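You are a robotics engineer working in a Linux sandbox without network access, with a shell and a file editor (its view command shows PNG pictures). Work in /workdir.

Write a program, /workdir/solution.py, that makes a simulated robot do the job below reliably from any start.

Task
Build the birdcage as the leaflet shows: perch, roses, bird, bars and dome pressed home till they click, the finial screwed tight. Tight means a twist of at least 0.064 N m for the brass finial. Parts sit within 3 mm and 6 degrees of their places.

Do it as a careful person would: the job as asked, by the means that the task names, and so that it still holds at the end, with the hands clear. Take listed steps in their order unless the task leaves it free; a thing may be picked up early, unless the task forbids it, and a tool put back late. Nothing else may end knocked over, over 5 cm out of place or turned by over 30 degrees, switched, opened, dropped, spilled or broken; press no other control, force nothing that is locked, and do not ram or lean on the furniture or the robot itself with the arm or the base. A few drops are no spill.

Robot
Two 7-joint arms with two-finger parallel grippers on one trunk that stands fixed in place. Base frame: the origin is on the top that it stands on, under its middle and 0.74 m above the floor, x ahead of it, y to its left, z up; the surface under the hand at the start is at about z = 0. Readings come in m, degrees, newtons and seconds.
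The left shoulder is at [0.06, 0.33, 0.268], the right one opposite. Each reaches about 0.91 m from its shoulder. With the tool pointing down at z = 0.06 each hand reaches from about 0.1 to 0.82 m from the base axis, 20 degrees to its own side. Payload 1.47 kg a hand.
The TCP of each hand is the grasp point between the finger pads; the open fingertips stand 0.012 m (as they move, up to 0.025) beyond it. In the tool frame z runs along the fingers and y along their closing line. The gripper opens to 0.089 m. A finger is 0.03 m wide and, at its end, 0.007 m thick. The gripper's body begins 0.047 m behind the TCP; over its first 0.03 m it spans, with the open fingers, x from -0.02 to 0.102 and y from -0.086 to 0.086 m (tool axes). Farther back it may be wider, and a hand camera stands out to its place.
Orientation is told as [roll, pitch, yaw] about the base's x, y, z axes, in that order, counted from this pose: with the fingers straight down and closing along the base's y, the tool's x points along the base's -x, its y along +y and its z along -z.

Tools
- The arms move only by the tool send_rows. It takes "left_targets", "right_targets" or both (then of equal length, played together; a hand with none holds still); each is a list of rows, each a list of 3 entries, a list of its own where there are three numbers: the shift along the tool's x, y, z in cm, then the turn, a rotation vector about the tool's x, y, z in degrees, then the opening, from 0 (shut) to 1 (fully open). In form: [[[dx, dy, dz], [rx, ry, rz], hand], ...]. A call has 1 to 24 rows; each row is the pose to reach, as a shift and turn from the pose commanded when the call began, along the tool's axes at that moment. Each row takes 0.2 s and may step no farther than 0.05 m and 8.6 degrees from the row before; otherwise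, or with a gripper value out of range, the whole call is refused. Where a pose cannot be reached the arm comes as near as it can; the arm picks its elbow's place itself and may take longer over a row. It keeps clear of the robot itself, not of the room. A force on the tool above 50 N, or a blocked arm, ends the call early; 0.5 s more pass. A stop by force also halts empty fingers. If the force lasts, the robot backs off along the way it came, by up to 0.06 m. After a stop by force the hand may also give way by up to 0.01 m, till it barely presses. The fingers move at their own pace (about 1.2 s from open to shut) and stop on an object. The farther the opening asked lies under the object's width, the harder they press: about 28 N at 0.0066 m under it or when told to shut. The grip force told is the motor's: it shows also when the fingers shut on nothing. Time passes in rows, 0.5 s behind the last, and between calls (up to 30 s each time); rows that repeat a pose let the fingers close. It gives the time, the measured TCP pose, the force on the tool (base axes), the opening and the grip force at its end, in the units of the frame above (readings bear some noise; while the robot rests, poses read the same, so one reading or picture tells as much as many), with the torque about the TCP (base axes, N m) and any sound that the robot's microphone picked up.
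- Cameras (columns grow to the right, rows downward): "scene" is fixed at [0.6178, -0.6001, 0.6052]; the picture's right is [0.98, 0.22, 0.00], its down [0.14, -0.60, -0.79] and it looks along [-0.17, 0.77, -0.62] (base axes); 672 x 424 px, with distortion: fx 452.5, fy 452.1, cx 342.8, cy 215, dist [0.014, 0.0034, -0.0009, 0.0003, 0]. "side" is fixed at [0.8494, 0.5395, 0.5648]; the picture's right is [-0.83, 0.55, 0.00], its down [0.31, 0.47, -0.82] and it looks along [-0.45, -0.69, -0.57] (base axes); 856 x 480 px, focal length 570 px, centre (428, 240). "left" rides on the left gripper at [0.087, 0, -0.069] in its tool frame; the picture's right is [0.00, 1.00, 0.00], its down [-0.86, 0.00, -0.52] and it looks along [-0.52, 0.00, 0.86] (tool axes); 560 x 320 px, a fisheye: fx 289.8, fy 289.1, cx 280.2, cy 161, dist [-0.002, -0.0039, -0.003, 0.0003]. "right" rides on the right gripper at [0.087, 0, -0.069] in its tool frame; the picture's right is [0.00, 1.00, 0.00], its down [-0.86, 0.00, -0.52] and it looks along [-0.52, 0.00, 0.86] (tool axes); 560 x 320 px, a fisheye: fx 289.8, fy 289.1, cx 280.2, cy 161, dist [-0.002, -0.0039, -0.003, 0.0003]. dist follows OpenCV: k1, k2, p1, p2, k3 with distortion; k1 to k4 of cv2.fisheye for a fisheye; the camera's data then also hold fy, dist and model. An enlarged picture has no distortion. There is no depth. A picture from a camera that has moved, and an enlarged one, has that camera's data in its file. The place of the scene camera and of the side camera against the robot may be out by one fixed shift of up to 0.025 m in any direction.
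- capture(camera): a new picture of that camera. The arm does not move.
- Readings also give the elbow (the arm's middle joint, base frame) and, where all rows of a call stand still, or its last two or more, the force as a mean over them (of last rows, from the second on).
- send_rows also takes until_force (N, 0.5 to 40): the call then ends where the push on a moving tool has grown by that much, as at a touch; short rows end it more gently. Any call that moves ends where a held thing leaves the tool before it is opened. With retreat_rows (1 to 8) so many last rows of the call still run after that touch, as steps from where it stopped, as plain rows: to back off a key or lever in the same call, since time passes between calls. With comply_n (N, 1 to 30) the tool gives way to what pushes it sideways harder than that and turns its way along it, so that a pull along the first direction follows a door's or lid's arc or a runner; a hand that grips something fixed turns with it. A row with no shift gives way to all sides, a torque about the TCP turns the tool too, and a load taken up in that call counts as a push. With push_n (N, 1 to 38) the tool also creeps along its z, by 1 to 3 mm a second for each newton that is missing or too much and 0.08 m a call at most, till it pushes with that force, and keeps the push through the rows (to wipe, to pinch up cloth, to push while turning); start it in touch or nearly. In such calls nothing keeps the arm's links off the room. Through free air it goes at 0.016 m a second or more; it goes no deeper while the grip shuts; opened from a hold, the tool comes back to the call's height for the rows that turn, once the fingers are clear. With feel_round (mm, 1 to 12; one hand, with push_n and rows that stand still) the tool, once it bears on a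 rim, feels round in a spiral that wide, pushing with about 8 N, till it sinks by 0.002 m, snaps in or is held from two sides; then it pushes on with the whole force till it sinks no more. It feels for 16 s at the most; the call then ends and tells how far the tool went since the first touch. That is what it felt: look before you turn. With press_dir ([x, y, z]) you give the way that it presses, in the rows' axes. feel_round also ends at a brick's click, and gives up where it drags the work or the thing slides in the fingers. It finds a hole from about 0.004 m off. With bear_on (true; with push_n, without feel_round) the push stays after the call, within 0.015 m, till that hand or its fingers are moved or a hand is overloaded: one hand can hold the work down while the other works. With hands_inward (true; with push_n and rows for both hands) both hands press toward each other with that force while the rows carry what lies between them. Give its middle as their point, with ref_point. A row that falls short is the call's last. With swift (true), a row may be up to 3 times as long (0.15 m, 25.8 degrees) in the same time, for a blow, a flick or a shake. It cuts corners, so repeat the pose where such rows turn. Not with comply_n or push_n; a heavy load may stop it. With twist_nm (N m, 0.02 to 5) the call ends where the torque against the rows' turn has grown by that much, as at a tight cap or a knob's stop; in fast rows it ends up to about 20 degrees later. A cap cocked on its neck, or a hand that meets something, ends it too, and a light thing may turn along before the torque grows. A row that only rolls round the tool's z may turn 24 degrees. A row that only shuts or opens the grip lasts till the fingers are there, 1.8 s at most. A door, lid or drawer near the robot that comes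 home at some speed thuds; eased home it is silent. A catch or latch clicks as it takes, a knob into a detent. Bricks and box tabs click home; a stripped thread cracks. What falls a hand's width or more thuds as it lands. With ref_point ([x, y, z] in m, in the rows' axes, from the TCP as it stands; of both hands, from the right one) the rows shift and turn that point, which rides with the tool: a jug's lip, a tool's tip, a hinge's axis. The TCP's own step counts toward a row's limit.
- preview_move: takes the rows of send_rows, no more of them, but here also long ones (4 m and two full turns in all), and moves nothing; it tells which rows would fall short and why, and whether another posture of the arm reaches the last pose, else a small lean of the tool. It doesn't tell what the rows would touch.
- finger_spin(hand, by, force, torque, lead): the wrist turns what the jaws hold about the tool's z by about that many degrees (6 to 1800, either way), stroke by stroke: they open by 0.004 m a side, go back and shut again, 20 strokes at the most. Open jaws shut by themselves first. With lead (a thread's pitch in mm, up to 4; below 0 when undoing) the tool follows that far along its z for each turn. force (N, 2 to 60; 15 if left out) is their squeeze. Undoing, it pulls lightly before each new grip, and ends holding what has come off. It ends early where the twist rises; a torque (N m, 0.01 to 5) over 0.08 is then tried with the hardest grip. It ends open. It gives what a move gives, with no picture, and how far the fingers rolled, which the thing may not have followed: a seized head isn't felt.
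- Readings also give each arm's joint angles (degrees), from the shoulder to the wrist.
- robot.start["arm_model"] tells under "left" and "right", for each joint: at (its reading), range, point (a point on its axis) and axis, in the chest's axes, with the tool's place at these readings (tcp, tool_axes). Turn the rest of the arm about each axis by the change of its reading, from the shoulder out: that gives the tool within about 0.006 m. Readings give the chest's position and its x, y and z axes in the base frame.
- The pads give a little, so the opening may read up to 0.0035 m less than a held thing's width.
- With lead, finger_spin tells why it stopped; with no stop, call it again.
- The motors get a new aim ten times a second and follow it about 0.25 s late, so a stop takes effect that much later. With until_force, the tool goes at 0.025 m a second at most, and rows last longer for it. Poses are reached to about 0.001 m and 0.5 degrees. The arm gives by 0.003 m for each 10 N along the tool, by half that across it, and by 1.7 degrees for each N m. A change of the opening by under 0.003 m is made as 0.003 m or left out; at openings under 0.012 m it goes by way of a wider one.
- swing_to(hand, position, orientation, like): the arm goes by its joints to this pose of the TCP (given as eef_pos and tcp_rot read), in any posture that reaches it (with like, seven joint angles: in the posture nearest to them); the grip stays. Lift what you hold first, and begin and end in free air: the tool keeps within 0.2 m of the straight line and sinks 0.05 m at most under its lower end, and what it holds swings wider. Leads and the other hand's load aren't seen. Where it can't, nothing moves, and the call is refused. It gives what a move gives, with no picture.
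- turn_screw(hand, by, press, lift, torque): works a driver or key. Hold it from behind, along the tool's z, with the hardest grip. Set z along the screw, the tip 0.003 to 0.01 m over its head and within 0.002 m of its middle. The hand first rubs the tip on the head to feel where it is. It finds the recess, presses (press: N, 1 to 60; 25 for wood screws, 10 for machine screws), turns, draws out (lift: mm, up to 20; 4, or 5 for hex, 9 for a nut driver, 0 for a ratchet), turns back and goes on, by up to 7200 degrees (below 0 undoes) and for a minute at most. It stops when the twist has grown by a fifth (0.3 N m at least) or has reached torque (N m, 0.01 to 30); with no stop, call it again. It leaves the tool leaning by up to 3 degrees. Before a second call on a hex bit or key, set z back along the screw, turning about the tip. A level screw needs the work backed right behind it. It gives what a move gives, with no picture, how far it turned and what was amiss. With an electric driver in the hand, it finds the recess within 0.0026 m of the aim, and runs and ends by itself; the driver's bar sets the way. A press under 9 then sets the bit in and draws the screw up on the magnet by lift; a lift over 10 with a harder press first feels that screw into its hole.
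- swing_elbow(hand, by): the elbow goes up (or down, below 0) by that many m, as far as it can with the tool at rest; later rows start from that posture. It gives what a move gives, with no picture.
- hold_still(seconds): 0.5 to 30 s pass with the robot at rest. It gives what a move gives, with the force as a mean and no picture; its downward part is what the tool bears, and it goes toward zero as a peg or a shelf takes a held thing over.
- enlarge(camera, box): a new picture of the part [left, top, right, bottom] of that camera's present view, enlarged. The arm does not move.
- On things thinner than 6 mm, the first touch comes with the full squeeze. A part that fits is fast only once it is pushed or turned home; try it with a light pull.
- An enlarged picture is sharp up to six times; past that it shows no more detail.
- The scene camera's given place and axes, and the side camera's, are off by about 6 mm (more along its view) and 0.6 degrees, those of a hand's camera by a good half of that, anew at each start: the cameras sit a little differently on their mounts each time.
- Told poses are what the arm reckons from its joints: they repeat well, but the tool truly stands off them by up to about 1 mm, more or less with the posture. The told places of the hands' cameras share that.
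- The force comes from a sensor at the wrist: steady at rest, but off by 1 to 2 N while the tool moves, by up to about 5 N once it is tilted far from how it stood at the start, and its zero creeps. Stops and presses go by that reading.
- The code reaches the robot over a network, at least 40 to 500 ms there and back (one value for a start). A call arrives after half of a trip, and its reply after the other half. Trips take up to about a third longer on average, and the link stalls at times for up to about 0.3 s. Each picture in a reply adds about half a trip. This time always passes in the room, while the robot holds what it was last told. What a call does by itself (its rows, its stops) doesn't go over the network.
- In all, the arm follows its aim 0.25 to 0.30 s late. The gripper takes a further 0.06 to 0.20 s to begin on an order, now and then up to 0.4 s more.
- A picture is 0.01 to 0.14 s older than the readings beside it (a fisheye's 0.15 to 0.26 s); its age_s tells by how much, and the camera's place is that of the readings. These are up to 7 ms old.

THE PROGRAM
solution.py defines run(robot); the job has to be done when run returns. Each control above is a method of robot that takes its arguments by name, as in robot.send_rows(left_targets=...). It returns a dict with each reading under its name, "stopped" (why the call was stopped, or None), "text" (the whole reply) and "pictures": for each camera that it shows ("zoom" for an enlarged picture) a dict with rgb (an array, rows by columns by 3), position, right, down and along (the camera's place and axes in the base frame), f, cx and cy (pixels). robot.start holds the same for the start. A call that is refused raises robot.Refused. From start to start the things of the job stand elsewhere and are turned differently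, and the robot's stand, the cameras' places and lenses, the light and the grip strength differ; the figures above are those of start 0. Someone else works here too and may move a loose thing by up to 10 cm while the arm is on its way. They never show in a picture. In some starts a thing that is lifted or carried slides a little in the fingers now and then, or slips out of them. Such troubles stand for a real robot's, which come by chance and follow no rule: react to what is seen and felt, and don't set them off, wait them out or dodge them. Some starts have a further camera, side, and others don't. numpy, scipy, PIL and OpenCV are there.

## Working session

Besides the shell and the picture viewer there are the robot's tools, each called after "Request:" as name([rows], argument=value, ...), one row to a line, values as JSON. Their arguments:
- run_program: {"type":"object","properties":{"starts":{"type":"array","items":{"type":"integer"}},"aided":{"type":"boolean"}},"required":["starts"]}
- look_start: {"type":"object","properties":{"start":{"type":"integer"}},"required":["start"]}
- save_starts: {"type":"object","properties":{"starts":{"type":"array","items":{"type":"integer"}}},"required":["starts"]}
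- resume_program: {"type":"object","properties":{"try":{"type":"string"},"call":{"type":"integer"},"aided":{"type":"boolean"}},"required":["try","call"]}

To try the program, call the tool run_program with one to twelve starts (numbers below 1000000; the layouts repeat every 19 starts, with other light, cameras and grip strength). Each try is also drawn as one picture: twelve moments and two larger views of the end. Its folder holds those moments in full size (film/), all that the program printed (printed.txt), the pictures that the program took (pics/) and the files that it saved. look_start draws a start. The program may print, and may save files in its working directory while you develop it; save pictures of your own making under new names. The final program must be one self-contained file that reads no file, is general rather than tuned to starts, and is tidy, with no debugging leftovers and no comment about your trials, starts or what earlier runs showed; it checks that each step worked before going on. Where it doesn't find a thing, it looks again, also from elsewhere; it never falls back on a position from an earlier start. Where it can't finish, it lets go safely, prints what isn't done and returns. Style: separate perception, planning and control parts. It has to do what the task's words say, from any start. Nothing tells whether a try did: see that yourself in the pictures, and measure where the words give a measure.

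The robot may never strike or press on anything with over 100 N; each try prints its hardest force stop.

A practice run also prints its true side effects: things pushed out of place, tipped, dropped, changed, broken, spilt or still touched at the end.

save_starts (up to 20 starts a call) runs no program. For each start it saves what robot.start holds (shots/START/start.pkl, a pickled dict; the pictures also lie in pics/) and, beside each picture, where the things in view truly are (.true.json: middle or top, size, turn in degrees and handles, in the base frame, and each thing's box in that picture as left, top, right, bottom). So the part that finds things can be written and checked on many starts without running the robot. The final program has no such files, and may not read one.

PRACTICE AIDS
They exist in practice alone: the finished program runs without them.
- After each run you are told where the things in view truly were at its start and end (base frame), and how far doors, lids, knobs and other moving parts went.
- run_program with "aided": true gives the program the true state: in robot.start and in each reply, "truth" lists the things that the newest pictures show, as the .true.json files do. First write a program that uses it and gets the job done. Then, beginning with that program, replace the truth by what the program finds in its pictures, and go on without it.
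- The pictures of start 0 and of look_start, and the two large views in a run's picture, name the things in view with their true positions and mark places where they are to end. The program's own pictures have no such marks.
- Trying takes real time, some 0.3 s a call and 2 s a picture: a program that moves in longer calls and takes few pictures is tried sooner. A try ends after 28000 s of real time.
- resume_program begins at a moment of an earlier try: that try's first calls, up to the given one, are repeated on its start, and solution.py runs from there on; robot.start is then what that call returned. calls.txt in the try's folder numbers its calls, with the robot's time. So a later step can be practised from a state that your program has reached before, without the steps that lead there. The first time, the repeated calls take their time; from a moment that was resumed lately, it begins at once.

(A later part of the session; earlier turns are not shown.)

Request:
run_program(starts=[205,206,207,208,209,210,211,212,213,214,215,216])

```text
start 205: the program ran to its end; ended at 1683 s after 952 calls; force stops 0; side effects: none; picture: runs/069_start205/film.png
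truly, at the start (base frame, m): green cage ring middle [0.475, -0.205, 0.024], turned 90.0 degrees; turned perch middle [0.459, -0.091, 0.019], turned 167.0 degrees; china bluebird middle [0.554, 0.179, 0.021], turned 135.0 degrees; mauve paper rose middle [0.525, 0.054, 0.026], turned 90.0 degrees; mauve paper rose middle [0.558, -0.097, 0.022], turned 169.0 degrees; cage bar middle [0.345, -0.125, 0.076], turned 90.0 degrees; cage bar middle [0.345, -0.17, 0.076], turned 90.0 degrees; cage bar middle [0.345, -0.215, 0.076], turned 90.0 degrees; cage bar middle [0.345, -0.26, 0.076], turned 90.0 degrees; cage bar middle [0.345, 0.125, 0.076], turned 90.0 degrees; cage bar middle [0.345, 0.17, 0.076], turned 90.0 degrees; cage bar middle [0.345, 0.215, 0.076], turned 90.0 degrees; cage bar middle [0.345, 0.26, 0.076], turned 90.0 degrees; wire dome middle [0.46, 0.205, 0.05], turned 90.0 degrees; brass finial middle [0.267, 0.273, 0.014], turned 170.0 degrees; green cage plinth middle [0.38, 0.0, 0.02], turned 90.0 degrees
truly, at the end (base frame, m): green cage ring middle [0.379, 0.004, 0.133], turned 40.0 degrees; turned perch middle [0.379, 0.004, 0.043], turned -48.0 degrees; china bluebird middle [0.38, 0.007, 0.079], turned 85.0 degrees; mauve paper rose middle [0.401, 0.023, 0.03], turned 176.0 degrees; mauve paper rose middle [0.398, -0.019, 0.03], turned 122.0 degrees; cage bar middle [0.426, -0.019, 0.077], turned 149.0 degrees; cage bar middle [0.333, 0.027, 0.077], turned 177.0 degrees; cage bar middle [0.363, 0.053, 0.077], turned -40.0 degrees; cage bar middle [0.396, -0.045, 0.077], turned -165.0 degrees; cage bar middle [0.33, -0.012, 0.077], turned 40.0 degrees; cage bar middle [0.429, 0.02, 0.077], turned -33.0 degrees; cage bar middle [0.403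, 0.051, 0.077], turned 161.0 degrees; cage bar middle [0.356, -0.042, 0.077], turned 26.0 degrees; wire dome middle [0.379, 0.004, 0.169], turned -140.0 degrees; brass finial middle [0.379, 0.004, 0.213], turned -13.0 degrees
The birdcage is built.

start 206: the program ran to its end; ended at 1556 s after 936 calls; force stops 0; side effects: none; picture: runs/069_start206/film.png
truly, at the start (base frame, m): green cage ring middle [0.475, -0.105, 0.024], turned 90.0 degrees; turned perch middle [0.494, -0.006, 0.019], turned -92.0 degrees; china bluebird middle [0.524, 0.044, 0.021], turned 152.0 degrees; mauve paper rose middle [0.559, 0.295, 0.022], turned -168.0 degrees; mauve paper rose middle [0.387, 0.198, 0.022], turned -104.0 degrees; cage bar middle [0.345, -0.025, 0.076], turned 90.0 degrees; cage bar middle [0.345, -0.07, 0.076], turned 90.0 degrees; cage bar middle [0.345, -0.115, 0.076], turned 90.0 degrees; cage bar middle [0.345, -0.16, 0.076], turned 90.0 degrees; cage bar middle [0.345, 0.225, 0.076], turned 90.0 degrees; cage bar middle [0.345, 0.27, 0.076], turned 90.0 degrees; cage bar middle [0.345, 0.315, 0.076], turned 90.0 degrees; cage bar middle [0.345, 0.36, 0.076], turned 90.0 degrees; wire dome middle [0.46, 0.305, 0.05], turned 90.0 degrees; brass finial middle [0.462, 0.476, 0.014], turned -26.0 degrees; birdcage leaflet middle [0.166, -0.032, 0.133], turned 89.0 degrees
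truly, at the end (base frame, m): green cage ring middle [0.379, 0.099, 0.133], turned 132.0 degrees; turned perch middle [0.379, 0.099, 0.043], turned -157.0 degrees; china bluebird middle [0.379, 0.101, 0.079], turned 89.0 degrees; mauve paper rose middle [0.399, 0.076, 0.03], turned 146.0 degrees; mauve paper rose middle [0.399, 0.119, 0.03], turned -43.0 degrees; cage bar middle [0.361, 0.147, 0.077], turned 16.0 degrees; cage bar middle [0.33, 0.08, 0.077], turned -20.0 degrees; cage bar middle [0.397, 0.05, 0.077], turned 55.0 degrees; cage bar middle [0.426, 0.077, 0.077], turned -79.0 degrees; cage bar middle [0.401, 0.146, 0.077], turned -2.0 degrees; cage bar middle [0.358, 0.051, 0.077], turned 102.0 degrees; cage bar middle [0.332, 0.12, 0.077], turned 103.0 degrees; cage bar middle [0.428, 0.117, 0.077], turned -4.0 degrees; wire dome middle [0.379, 0.099, 0.169], turned 177.0 degrees; brass finial middle [0.379, 0.099, 0.213], turned 35.0 degrees; birdcage leaflet middle [0.166, -0.032, 0.133], turned 89.0 degrees
The birdcage is built.

start 207: the program ran to its end; ended at 1659 s after 966 calls; force stops 0; side effects: none; picture: runs/069_start207/film.png
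truly, at the start (base frame, m): green cage ring middle [0.475, -0.205, 0.024], turned 90.0 degrees; turned perch middle [0.513, 0.001, 0.019], turned 148.0 degrees; china bluebird middle [0.537, -0.046, 0.021], turned -174.0 degrees; mauve paper rose middle [0.525, 0.054, 0.026], turned 90.0 degrees; mauve paper rose middle [0.55, 0.136, 0.022], turned 56.0 degrees; cage bar middle [0.345, -0.125, 0.076], turned 90.0 degrees; cage bar middle [0.345, -0.17, 0.076], turned 90.0 degrees; cage bar middle [0.345, -0.215, 0.076], turned 90.0 degrees; cage bar middle [0.345, -0.26, 0.076], turned 90.0 degrees; cage bar middle [0.345, 0.125, 0.076], turned 90.0 degrees; cage bar middle [0.345, 0.17, 0.076], turned 90.0 degrees; cage bar middle [0.345, 0.215, 0.076], turned 90.0 degrees; cage bar middle [0.345, 0.26, 0.076], turned 90.0 degrees; wire dome middle [0.453, 0.151, 0.05], turned 162.0 degrees; brass finial middle [0.295, 0.275, 0.025], turned 79.0 degrees; green cage plinth middle [0.38, 0.0, 0.02], turned 90.0 degrees
truly, at the end (base frame, m): green cage ring middle [0.381, -0.004, 0.133], turned 179.0 degrees; turned perch middle [0.382, -0.004, 0.043], turned -37.0 degrees; china bluebird middle [0.381, -0.001, 0.079], turned 91.0 degrees; mauve paper rose middle [0.401, -0.025, 0.03], turned 74.0 degrees; mauve paper rose middle [0.401, 0.017, 0.03], turned 87.0 degrees; cage bar middle [0.429, -0.024, 0.077], turned 61.0 degrees; cage bar middle [0.333, -0.023, 0.077], turned -21.0 degrees; cage bar middle [0.334, 0.017, 0.077], turned -146.0 degrees; cage bar middle [0.362, 0.045, 0.077], turned -55.0 degrees; cage bar middle [0.401, -0.052, 0.077], turned -154.0 degrees; cage bar middle [0.402, 0.044, 0.077], turned 133.0 degrees; cage bar middle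 [0.43, 0.016, 0.077], turned 48.0 degrees; cage bar middle [0.361, -0.051, 0.077], turned -41.0 degrees; wire dome middle [0.381, -0.004, 0.169], turned -45.0 degrees; brass finial middle [0.381, -0.004, 0.213], turned -164.0 degrees
The birdcage is built.

start 208: the program ran to its end; ended at 1533 s after 959 calls; force stops 0; side effects: none; picture: runs/069_start208/film.png
truly, at the start (base frame, m): green cage ring middle [0.475, -0.205, 0.024], turned 90.0 degrees; turned perch middle [0.525, -0.085, 0.041], turned 90.0 degrees; china bluebird middle [0.484, -0.092, 0.021], turned 80.0 degrees; mauve paper rose middle [0.555, -0.017, 0.022], turned -115.0 degrees; mauve paper rose middle [0.56, 0.142, 0.022], turned -123.0 degrees; cage bar middle [0.345, -0.125, 0.076], turned 90.0 degrees; cage bar middle [0.345, -0.17, 0.076], turned 90.0 degrees; cage bar middle [0.345, -0.215, 0.076], turned 90.0 degrees; cage bar middle [0.345, -0.26, 0.076], turned 90.0 degrees; cage bar middle [0.345, 0.125, 0.076], turned 90.0 degrees; cage bar middle [0.345, 0.17, 0.076], turned 90.0 degrees; cage bar middle [0.345, 0.215, 0.076], turned 90.0 degrees; cage bar middle [0.345, 0.26, 0.076], turned 90.0 degrees; wire dome middle [0.424, 0.169, 0.05], turned -88.0 degrees; brass finial middle [0.532, 0.259, 0.025], turned -168.0 degrees; green cage plinth middle [0.38, 0.0, 0.02], turned 90.0 degrees
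truly, at the end (base frame, m): green cage ring middle [0.379, -0.002, 0.133], turned 85.0 degrees; turned perch middle [0.379, -0.002, 0.043], turned 41.0 degrees; china bluebird middle [0.38, 0.001, 0.079], turned 85.0 degrees; mauve paper rose middle [0.401, 0.018, 0.03], turned -61.0 degrees; mauve paper rose middle [0.398, -0.024, 0.03], turned -172.0 degrees; cage bar middle [0.426, -0.025, 0.077], turned -112.0 degrees; cage bar middle [0.363, 0.048, 0.077], turned -85.0 degrees; cage bar middle [0.403, 0.045, 0.077], turned -125.0 degrees; cage bar middle [0.33, -0.018, 0.077], turned -128.0 degrees; cage bar middle [0.356, -0.048, 0.077], turned 95.0 degrees; cage bar middle [0.429, 0.014, 0.077], turned -1.0 degrees; cage bar middle [0.333, 0.022, 0.077], turned 64.0 degrees; cage bar middle [0.395, -0.051, 0.077], turned -40.0 degrees; wire dome middle [0.379, -0.002, 0.169], turned 174.0 degrees; brass finial middle [0.379, -0.002, 0.213], turned -65.0 degrees
The finial is not where it was seen.
The birdcage is built.

start 209: the program ran to its end; ended at 1825 s after 999 calls; force stops 0; side effects: none; picture: runs/069_start209/film.png
truly, at the start (base frame, m): green cage ring middle [0.475, -0.205, 0.024], turned 90.0 degrees; turned perch middle [0.535, -0.073, 0.019], turned 60.0 degrees; china bluebird middle [0.547, 0.015, 0.021], turned 158.0 degrees; mauve paper rose middle [0.404, -0.096, 0.022], turned -78.0 degrees; mauve paper rose middle [0.299, 0.14, 0.022], turned 21.0 degrees; cage bar middle [0.345, -0.125, 0.076], turned 90.0 degrees; cage bar middle [0.345, -0.17, 0.076], turned 90.0 degrees; cage bar middle [0.345, -0.215, 0.076], turned 90.0 degrees; cage bar middle [0.345, -0.26, 0.076], turned 90.0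 degrees; cage bar middle [0.345, 0.125, 0.076], turned 90.0 degrees; cage bar middle [0.345, 0.17, 0.076], turned 90.0 degrees; cage bar middle [0.345, 0.215, 0.076], turned 90.0 degrees; cage bar middle [0.345, 0.26, 0.076], turned 90.0 degrees; wire dome middle [0.46, 0.205, 0.05], turned 90.0 degrees; brass finial middle [0.546, 0.258, 0.025], turned 126.0 degrees; green cage plinth middle [0.38, 0.0, 0.02], turned 90.0 degrees
truly, at the end (base frame, m): green cage ring middle [0.38, -0.001, 0.133], turned 177.0 degrees; turned perch middle [0.38, -0.001, 0.043], turned 95.0 degrees; china bluebird middle [0.38, 0.002, 0.079], turned 88.0 degrees; mauve paper rose middle [0.399, -0.022, 0.03], turned -116.0 degrees; mauve paper rose middle [0.401, 0.019, 0.03], turned 67.0 degrees; cage bar middle [0.427, -0.023, 0.077], turned -18.0 degrees; cage bar middle [0.398, -0.05, 0.077], turned -125.0 degrees; cage bar middle [0.333, 0.021, 0.077], turned -22.0 degrees; cage bar middle [0.358, -0.048, 0.077], turned 133.0 degrees; cage bar middle [0.331, -0.019, 0.077], turned -162.0 degrees; cage bar middle [0.429, 0.017, 0.077], turned -180.0 degrees; cage bar middle [0.402, 0.046, 0.077], turned -75.0 degrees; cage bar middle [0.362, 0.048, 0.077], turned 147.0 degrees; wire dome middle [0.38, -0.001, 0.169], turned -3.0 degrees; brass finial middle [0.38, -0.001, 0.213], turned -152.0 degrees
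The fingers did not close on the rose.
The birdcage is built.

start 210: the program ran to its end; ended at 1833 s after 1154 calls; force stops 0; side effects: none; picture: runs/069_start210/film.png
truly, at the start (base frame, m): green cage ring middle [0.475, -0.205, 0.024], turned 90.0 degrees; turned perch middle [0.444, -0.12, 0.019], turned -160.0 degrees; china bluebird middle [0.61, -0.075, 0.01], turned 97.0 degrees; mauve paper rose middle [0.478, -0.004, 0.022], turned -131.0 degrees; mauve paper rose middle [0.539, 0.012, 0.022], turned -63.0 degrees; cage bar middle [0.345, -0.125, 0.076], turned 90.0 degrees; cage bar middle [0.345, -0.17, 0.076], turned 90.0 degrees; cage bar middle [0.345, -0.215, 0.076], turned 90.0 degrees; cage bar middle [0.345, -0.26, 0.076], turned 90.0 degrees; cage bar middle [0.345, 0.125, 0.076], turned 90.0 degrees; cage bar middle [0.345, 0.17, 0.076], turned 90.0 degrees; cage bar middle [0.345, 0.215, 0.076], turned 90.0 degrees; cage bar middle [0.345, 0.26, 0.076], turned 90.0 degrees; wire dome middle [0.445, 0.162, 0.05], turned 3.0 degrees; brass finial middle [0.446, 0.342, 0.014], turned 35.0 degrees; birdcage leaflet middle [0.164, -0.044, 0.133], turned 92.0 degrees
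truly, at the end (base frame, m): green cage ring middle [0.383, -0.003, 0.133], turned -5.0 degrees; turned perch middle [0.383, -0.003, 0.043], turned -115.0 degrees; china bluebird middle [0.383, 0.0, 0.079], turned 86.0 degrees; mauve paper rose middle [0.402, -0.025, 0.03], turned -162.0 degrees; mauve paper rose middle [0.404, 0.016, 0.03], turned 113.0 degrees; cage bar middle [0.336, 0.02, 0.077], turned -171.0 degrees; cage bar middle [0.366, 0.047, 0.077], turned 130.0 degrees; cage bar middle [0.432, 0.014, 0.077], turned 164.0 degrees; cage bar middle [0.429, -0.026, 0.077], turned 40.0 degrees; cage bar middle [0.36, -0.049, 0.077], turned 131.0 degrees; cage bar middle [0.406, 0.044, 0.077], turned 127.0 degrees; cage bar middle [0.333, -0.019, 0.077], turned 129.0 degrees; cage bar middle [0.399, -0.052, 0.077], turned -108.0 degrees; wire dome middle [0.383, -0.003, 0.169], turned 86.0 degrees; brass finial middle [0.383, -0.003, 0.213], turned -146.0 degrees
The bar did not find its seat.
The bar is not to be made out in the fingers.
The birdcage is built.

start 211: the program ran to its end; ended at 2557 s after 1552 calls; force stops 0; side effects: none; picture: runs/069_start211/film.png
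truly, at the start (base frame, m): green cage ring middle [0.475, -0.205, 0.024], turned 90.0 degrees; turned perch middle [0.531, -0.114, 0.019], turned 160.0 degrees; china bluebird middle [0.553, -0.008, 0.021], turned -157.0 degrees; mauve paper rose middle [0.563, 0.181, 0.022], turned -148.0 degrees; mauve paper rose middle [0.525, 0.116, 0.026], turned 90.0 degrees; cage bar middle [0.345, -0.125, 0.076], turned 90.0 degrees; cage bar middle [0.345, -0.17, 0.076], turned 90.0 degrees; cage bar middle [0.345, -0.215, 0.076], turned 90.0 degrees; cage bar middle [0.345, -0.26, 0.076], turned 90.0 degrees; cage bar middle [0.345, 0.125, 0.076], turned 90.0 degrees; cage bar middle [0.345, 0.17, 0.076], turned 90.0 degrees; cage bar middle [0.345, 0.215, 0.076], turned 90.0 degrees; cage bar middle [0.345, 0.26, 0.076], turned 90.0 degrees; wire dome middle [0.46, 0.205, 0.05], turned 90.0 degrees; brass finial middle [0.464, 0.351, 0.014], turned -95.0 degrees; green cage plinth middle [0.38, 0.0, 0.02], turned 90.0 degrees
truly, at the end (base frame, m): green cage ring middle [0.382, 0.002, 0.133], turned 89.0 degrees; turned perch middle [0.382, 0.002, 0.043], turned -161.0 degrees; china bluebird middle [0.382, 0.005, 0.079], turned 89.0 degrees; mauve paper rose middle [0.402, 0.023, 0.03], turned 0.0 degrees; mauve paper rose middle [0.401, -0.019, 0.03], turned -4.0 degrees; cage bar middle [0.335, 0.023, 0.077], turned -65.0 degrees; cage bar middle [0.334, -0.017, 0.077], turned -16.0 degrees; cage bar middle [0.362, -0.046, 0.077], turned -122.0 degrees; cage bar middle [0.401, -0.046, 0.077], turned 163.0 degrees; cage bar middle [0.363, 0.051, 0.077], turned 45.0 degrees; cage bar middle [0.431, 0.021, 0.077], turned 135.0 degrees; cage bar middle [0.403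, 0.05, 0.077], turned -137.0 degrees; cage bar middle [0.43, -0.018, 0.077], turned -12.0 degrees; wire dome middle [0.382, 0.002, 0.169], turned 44.0 degrees; brass finial middle [0.382, 0.002, 0.213], turned -94.0 degrees
The right hand met something on its way in.
The right hand met something on its way in.
The rose is not where it was seen.
The rose slipped out of the fingers.
The bird did not go home.
The bar slipped out of the fingers.
The bar did not find its seat.
The dome did not find its seat.
The birdcage is built.

start 212: the program ran to its end; ended at 1699 s after 1049 calls; force stops 0; side effects: none; picture: runs/069_start212/film.png
truly, at the start (base frame, m): green cage ring middle [0.475, -0.205, 0.024], turned 90.0 degrees; turned perch middle [0.475, -0.08, 0.019], turned -11.0 degrees; china bluebird middle [0.293, 0.053, 0.021], turned 93.0 degrees; mauve paper rose middle [0.549, 0.083, 0.022], turned 100.0 degrees; mauve paper rose middle [0.298, 0.171, 0.022], turned -153.0 degrees; cage bar middle [0.345, -0.125, 0.076], turned 90.0 degrees; cage bar middle [0.345, -0.17, 0.076], turned 90.0 degrees; cage bar middle [0.345, -0.215, 0.076], turned 90.0 degrees; cage bar middle [0.345, -0.26, 0.076], turned 90.0 degrees; cage bar middle [0.345, 0.125, 0.076], turned 90.0 degrees; cage bar middle [0.345, 0.17, 0.076], turned 90.0 degrees; cage bar middle [0.345, 0.215, 0.076], turned 90.0 degrees; cage bar middle [0.345, 0.26, 0.076], turned 90.0 degrees; wire dome middle [0.46, 0.205, 0.05], turned 90.0 degrees; brass finial middle [0.513, 0.354, 0.014], turned -92.0 degrees; green cage plinth middle [0.38, 0.0, 0.02], turned 90.0 degrees
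truly, at the end (base frame, m): green cage ring middle [0.379, -0.001, 0.133], turned 135.0 degrees; turned perch middle [0.38, -0.002, 0.043], turned -162.0 degrees; china bluebird middle [0.38, 0.001, 0.079], turned 91.0 degrees; mauve paper rose middle [0.4, -0.023, 0.03], turned 156.0 degrees; mauve paper rose middle [0.4, 0.02, 0.03], turned -121.0 degrees; cage bar middle [0.4, -0.05, 0.077], turned 167.0 degrees; cage bar middle [0.428, -0.021, 0.077], turned 137.0 degrees; cage bar middle [0.36, 0.047, 0.077], turned -106.0 degrees; cage bar middle [0.36, -0.05, 0.077], turned -179.0 degrees; cage bar middle [0.332, -0.021, 0.077], turned -167.0 degrees; cage bar middle [0.4, 0.047, 0.077], turned -62.0 degrees; cage bar middle [0.428, 0.018, 0.077], turned 146.0 degrees; cage bar middle [0.332, 0.018, 0.077], turned 61.0 degrees; wire dome middle [0.379, -0.001, 0.169], turned 44.0 degrees; brass finial middle [0.379, -0.001, 0.213], turned -83.0 degrees
The dome slipped out of the fingers.
The birdcage is built.

start 213: the program ran to its end; ended at 1569 s after 945 calls; force stops 0; side effects: none; picture: runs/069_start213/film.png
truly, at the start (base frame, m): green cage ring middle [0.475, -0.205, 0.024], turned 90.0 degrees; turned perch middle [0.482, -0.034, 0.019], turned 96.0 degrees; china bluebird middle [0.525, -0.012, 0.035], turned 90.0 degrees; mauve paper rose middle [0.558, 0.087, 0.022], turned 65.0 degrees; mauve paper rose middle [0.47, -0.099, 0.022], turned -128.0 degrees; cage bar middle [0.345, -0.125, 0.076], turned 90.0 degrees; cage bar middle [0.345, -0.17, 0.076], turned 90.0 degrees; cage bar middle [0.345, -0.215, 0.076], turned 90.0 degrees; cage bar middle [0.345, -0.26, 0.076], turned 90.0 degrees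; cage bar middle [0.345, 0.125, 0.076], turned 90.0 degrees; cage bar middle [0.345, 0.17, 0.076], turned 90.0 degrees; cage bar middle [0.345, 0.215, 0.076], turned 90.0 degrees; cage bar middle [0.345, 0.26, 0.076], turned 90.0 degrees; wire dome middle [0.46, 0.205, 0.05], turned 90.0 degrees; brass finial middle [0.349, 0.317, 0.025], turned -28.0 degrees; green cage plinth middle [0.38, 0.0, 0.02], turned 90.0 degrees
truly, at the end (base frame, m): green cage ring middle [0.381, -0.003, 0.133], turned -138.0 degrees; turned perch middle [0.381, -0.003, 0.043], turned -39.0 degrees; china bluebird middle [0.381, 0.0, 0.079], turned 88.0 degrees; mauve paper rose middle [0.402, 0.017, 0.03], turned 131.0 degrees; mauve paper rose middle [0.4, -0.025, 0.03], turned 142.0 degrees; cage bar middle [0.428, -0.025, 0.077], turned -170.0 degrees; cage bar middle [0.399, -0.052, 0.077], turned -113.0 degrees; cage bar middle [0.363, 0.046, 0.077], turned 100.0 degrees; cage bar middle [0.359, -0.05, 0.077], turned -16.0 degrees; cage bar middle [0.332, -0.021, 0.077], turned -179.0 degrees; cage bar middle [0.43, 0.015, 0.077], turned -103.0 degrees; cage bar middle [0.403, 0.044, 0.077], turned 30.0 degrees; cage bar middle [0.334, 0.019, 0.077], turned -72.0 degrees; wire dome middle [0.381, -0.003, 0.169], turned -138.0 degrees; brass finial middle [0.381, -0.003, 0.213], turned 72.0 degrees
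The birdcage is built.

start 214: the program ran to its end; ended at 1886 s after 986 calls; force stops 0; side effects: none; picture: runs/069_start214/film.png
truly, at the start (base frame, m): green cage ring middle [0.475, -0.205, 0.024], turned 90.0 degrees; turned perch middle [0.432, -0.106, 0.019], turned -121.0 degrees; china bluebird middle [0.486, -0.117, 0.021], turned -8.0 degrees; mauve paper rose middle [0.554, 0.05, 0.022], turned -31.0 degrees; mauve paper rose middle [0.388, 0.107, 0.022], turned 164.0 degrees; cage bar middle [0.345, -0.125, 0.076], turned 90.0 degrees; cage bar middle [0.345, -0.17, 0.076], turned 90.0 degrees; cage bar middle [0.345, -0.215, 0.076], turned 90.0 degrees; cage bar middle [0.345, -0.26, 0.076], turned 90.0 degrees; cage bar middle [0.345, 0.125, 0.076], turned 90.0 degrees; cage bar middle [0.345, 0.17, 0.076], turned 90.0 degrees; cage bar middle [0.345, 0.215, 0.076], turned 90.0 degrees; cage bar middle [0.345, 0.26, 0.076], turned 90.0 degrees; wire dome middle [0.486, 0.176, 0.05], turned 162.0 degrees; brass finial middle [0.329, 0.364, 0.009], turned 110.0 degrees; green cage plinth middle [0.38, 0.0, 0.02], turned 90.0 degrees
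truly, at the end (base frame, m): green cage ring middle [0.385, -0.001, 0.133], turned 86.0 degrees; turned perch middle [0.385, -0.001, 0.043], turned -133.0 degrees; china bluebird middle [0.385, 0.001, 0.079], turned 86.0 degrees; mauve paper rose middle [0.403, -0.023, 0.03], turned -62.0 degrees; mauve paper rose middle [0.406, 0.019, 0.03], turned -153.0 degrees; cage bar middle [0.432, -0.024, 0.077], turned -64.0 degrees; cage bar middle [0.362, -0.048, 0.077], turned -46.0 degrees; cage bar middle [0.337, 0.021, 0.077], turned 13.0 degrees; cage bar middle [0.402, -0.05, 0.077], turned 59.0 degrees; cage bar middle [0.336, -0.019, 0.077], turned 143.0 degrees; cage bar middle [0.433, 0.016, 0.077], turned 30.0 degrees; cage bar middle [0.407, 0.046, 0.077], turned 87.0 degrees; cage bar middle [0.367, 0.047, 0.077], turned -92.0 degrees; wire dome middle [0.385, -0.001, 0.169], turned 131.0 degrees; brass finial middle [0.385, -0.001, 0.213], turned -109.0 degrees
The birdcage is built.

start 215: the program ran to its end; ended at 1987 s after 1168 calls; force stops 0; side effects: none; picture: runs/069_start215/film.png
truly, at the start (base frame, m): green cage ring middle [0.475, -0.205, 0.024], turned 90.0 degrees; turned perch middle [0.357, 0.088, 0.019], turned -169.0 degrees; china bluebird middle [0.546, -0.008, 0.021], turned -59.0 degrees; mauve paper rose middle [0.525, 0.054, 0.026], turned 90.0 degrees; mauve paper rose middle [0.304, 0.179, 0.022], turned 136.0 degrees; cage bar middle [0.345, -0.125, 0.076], turned 90.0 degrees; cage bar middle [0.345, -0.17, 0.076], turned 90.0 degrees; cage bar middle [0.345, -0.215, 0.076], turned 90.0 degrees; cage bar middle [0.345, -0.26, 0.076], turned 90.0 degrees; cage bar middle [0.345, 0.125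, 0.076], turned 90.0 degrees; cage bar middle [0.345, 0.17, 0.076], turned 90.0 degrees; cage bar middle [0.345, 0.215, 0.076], turned 90.0 degrees; cage bar middle [0.345, 0.26, 0.076], turned 90.0 degrees; wire dome middle [0.491, 0.185, 0.05], turned 90.0 degrees; brass finial middle [0.48, 0.314, 0.025], turned -163.0 degrees; birdcage leaflet middle [0.165, -0.015, 0.133], turned 89.0 degrees
truly, at the end (base frame, m): green cage ring middle [0.382, -0.001, 0.133], turned -3.0 degrees; turned perch middle [0.382, -0.001, 0.043], turned -99.0 degrees; china bluebird middle [0.382, 0.002, 0.079], turned 87.0 degrees; mauve paper rose middle [0.4, -0.023, 0.03], turned 29.0 degrees; mauve paper rose middle [0.403, 0.019, 0.03], turned 179.0 degrees; cage bar middle [0.399, -0.05, 0.077], turned -168.0 degrees; cage bar middle [0.36, -0.048, 0.077], turned 74.0 degrees; cage bar middle [0.333, -0.019, 0.077], turned -119.0 degrees; cage bar middle [0.429, -0.023, 0.077], turned -96.0 degrees; cage bar middle [0.364, 0.048, 0.077], turned -135.0 degrees; cage bar middle [0.43, 0.017, 0.077], turned 117.0 degrees; cage bar middle [0.404, 0.046, 0.077], turned 161.0 degrees; cage bar middle [0.334, 0.021, 0.077], turned -160.0 degrees; wire dome middle [0.382, -0.001, 0.169], turned 87.0 degrees; brass finial middle [0.382, -0.001, 0.213], turned -73.0 degrees
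The bar slipped out of the fingers.
The bar slipped out of the fingers.
The birdcage is built.

start 216: the program ran to its end; ended at 1878 s after 968 calls; force stops 0; side effects: none; picture: runs/069_start216/film.png
truly, at the start (base frame, m): green cage ring middle [0.475, -0.205, 0.024], turned 90.0 degrees; turned perch middle [0.531, -0.039, 0.019], turned 139.0 degrees; china bluebird middle [0.481, -0.071, 0.021], turned 96.0 degrees; mauve paper rose middle [0.486, 0.005, 0.022], turned 115.0 degrees; mauve paper rose middle [0.525, 0.116, 0.026], turned 90.0 degrees; cage bar middle [0.345, -0.125, 0.076], turned 90.0 degrees; cage bar middle [0.345, -0.17, 0.076], turned 90.0 degrees; cage bar middle [0.345, -0.215, 0.076], turned 90.0 degrees; cage bar middle [0.345, -0.26, 0.076], turned 90.0 degrees; cage bar middle [0.345, 0.125, 0.076], turned 90.0 degrees; cage bar middle [0.345, 0.17, 0.076], turned 90.0 degrees; cage bar middle [0.345, 0.215, 0.076], turned 90.0 degrees; cage bar middle [0.345, 0.26, 0.076], turned 90.0 degrees; wire dome middle [0.46, 0.205, 0.05], turned 90.0 degrees; brass finial middle [0.484, 0.291, 0.025], turned 4.0 degrees; green cage plinth middle [0.38, 0.0, 0.02], turned 90.0 degrees
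truly, at the end (base frame, m): green cage ring middle [0.381, -0.002, 0.133], turned 89.0 degrees; turned perch middle [0.38, -0.002, 0.043], turned 105.0 degrees; china bluebird middle [0.38, 0.001, 0.079], turned 89.0 degrees; mauve paper rose middle [0.401, 0.019, 0.03], turned -168.0 degrees; mauve paper rose middle [0.4, -0.023, 0.03], turned 43.0 degrees; cage bar middle [0.36, -0.049, 0.077], turned -180.0 degrees; cage bar middle [0.361, 0.047, 0.077], turned -60.0 degrees; cage bar middle [0.429, 0.018, 0.077], turned -165.0 degrees; cage bar middle [0.333, 0.019, 0.077], turned 90.0 degrees; cage bar middle [0.428, -0.022, 0.077], turned 161.0 degrees; cage bar middle [0.401, 0.046, 0.077], turned 175.0 degrees; cage bar middle [0.332, -0.021, 0.077], turned 58.0 degrees; cage bar middle [0.4, -0.05, 0.077], turned 175.0 degrees; wire dome middle [0.381, -0.002, 0.169], turned -91.0 degrees; brass finial middle [0.381, -0.002, 0.213], turned 98.0 degrees
The birdcage is built.
```

```bash
cd /workdir; cmp solution.py /tmp/final_069.py && echo same; wc -l solution.py; python -m py_compile solution.py && echo compiles; grep -nE "open\(|pickle|json|truth|imwrite|\.save\(" solution.py | head; ls runs | tail -14; ls runs/069_start211
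```

```text
same
2366 solution.py
compiles
067_start203
068_start203
069_start205
069_start206
069_start207
069_start208
069_start209
069_start210
069_start211
069_start212
069_start213
069_start214
069_start215
069_start216
calls.txt
film
film.png
pics
printed.txt
solution.py
```

View /workdir/runs/069_start211/film.png

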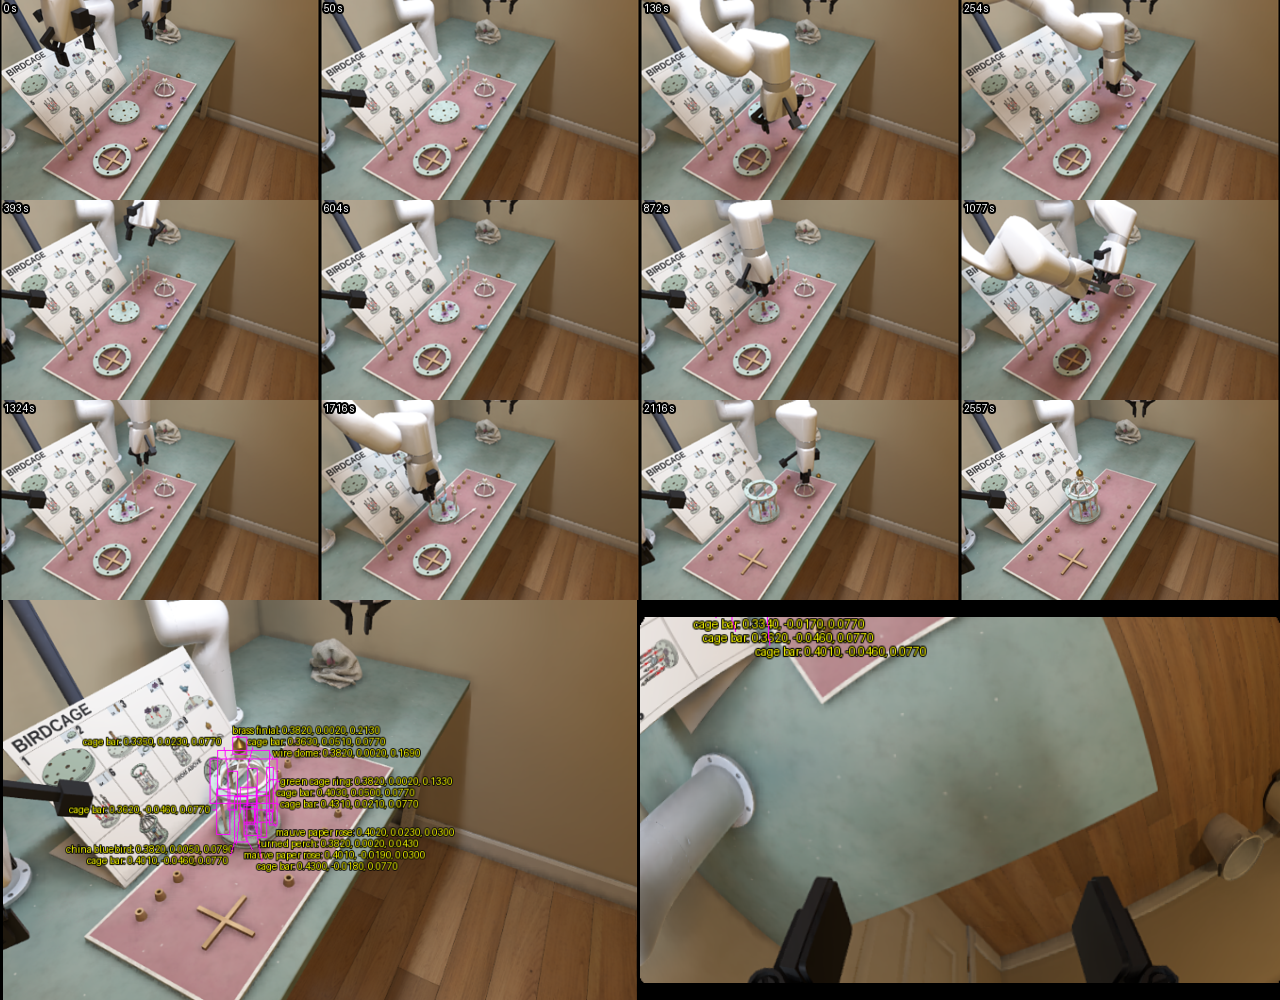

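```bash
cd /workdir; for s in 205 206 207 208 209 210 211 212 213 214 215 216; do echo "== $s"; cat runs/069_start$s/printed.txt | cut -c1-200; done; grep -n -iE "twist|torque" solution.py | head -40
```

```text
== 205
The birdcage is built.
== 206
The birdcage is built.
== 207
The birdcage is built.
== 208
The finial is not where it was seen.
The birdcage is built.
== 209
The fingers did not close on the rose.
The birdcage is built.
== 210
The bar did not find its seat.
The bar is not to be made out in the fingers.
The birdcage is built.
== 211
The right hand met something on its way in.
The right hand met something on its way in.
The rose is not where it was seen.
The rose slipped out of the fingers.
The bird did not go home.
The bar slipped out of the fingers.
The bar did not find its seat.
The dome did not find its seat.
The birdcage is built.
== 212
The dome slipped out of the fingers.
The birdcage is built.
== 213
The birdcage is built.
== 214
The birdcage is built.
== 215
The bar slipped out of the fingers.
The bar slipped out of the fingers.
The birdcage is built.
== 216
The birdcage is built.
79:def twisted(frame, twist, pivot):
80:    """The frame shifted by twist[:3] and turned about the pivot by the rotation vector twist[3:]."""
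81:    rotation = cv2.Rodrigues(np.asarray(twist[3:], float))[0]
82:    return pose(rotation, pivot - rotation @ pivot + twist[:3]) @ frame
85:def twist_to(start, end):
96:    return twisted(start, twist_to(start, end) * share, start[:3, 3])
531:        return twisted(guess, values[:6], pivot), twisted(np.eye(4), values[6:], ORIGIN)
760:        swung = twisted(guess, np.r_[ORIGIN, np.radians(angle) * Y], 20 * MM * Z)
1142:            error = twist_to(reached, tool) * (1, 1, 1, 0.3, 0.3, 0.3)
1177:        return cost + 250 * max(0.25 - joints[5], 0)      # with its wrist straight, the arm twists round at small moves
1439:                cost += 4 * sum(np.linalg.norm(twist_to(tried, tool) / spread(10, 25)) < 1 for tried in self.in_vain)
1470:        return (np.linalg.norm(twist_to(pick.tool, tool) / spread(8, 16)) < 1
1701:        self.idle_force, self.idle_torque = np.zeros(3), 0.0
1735:            twist = twist_to(np.eye(4), inverse(self.aim) @ target)
1736:            rows.append([(100 * twist[:3]).tolist(), np.degrees(twist[3:]).tolist(), min(float(self.asked / FULL_OPENING), 1)])
1740:        """Goes straight to a pose. With a stop (until_force or twist_nm) it tells whether that ended the move."""
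1741:        twist = twist_to(self.aim, target)
1742:        if np.abs(twist).max() < 1e-6 and not rest:
1744:        count = int(max(np.linalg.norm(twist[:3]) / step, np.degrees(np.linalg.norm(twist[3:])) / 6)) + 1
1766:        if np.abs(twist_to(self.aim, tool)).max() < 1e-6:
1785:        self.idle_force, self.idle_torque = np.array(self.reading('ft_force')), self.reading('ft_torque')[2]
1845:            step = 0.6 * twist_to(self.pose, line)
1848:            self.move(twisted(self.aim, step, self.aim[:3, 3]), rest=1)
1857:        twist = np.r_[ORIGIN, -np.radians(angle / count) * Z]
1858:        return any(self.move(twisted(self.aim, twist, axis), **stop) for _ in range(count))
1864:    def tighten(self, axis, torque):
1865:        """Turns in small steps, and tells whether two of them running met this torque."""
1869:            met = met + 1 if self.reading('ft_torque')[2] - self.idle_torque > torque else 0
1915:TIGHT = 0.12              # N m; well above the 0.064 asked for, as the torque reads up to 0.02 off
2254:            seated = hand.roll(STROKE - turned_from(start, hand.aim), axis, twist_nm=0.07)
```

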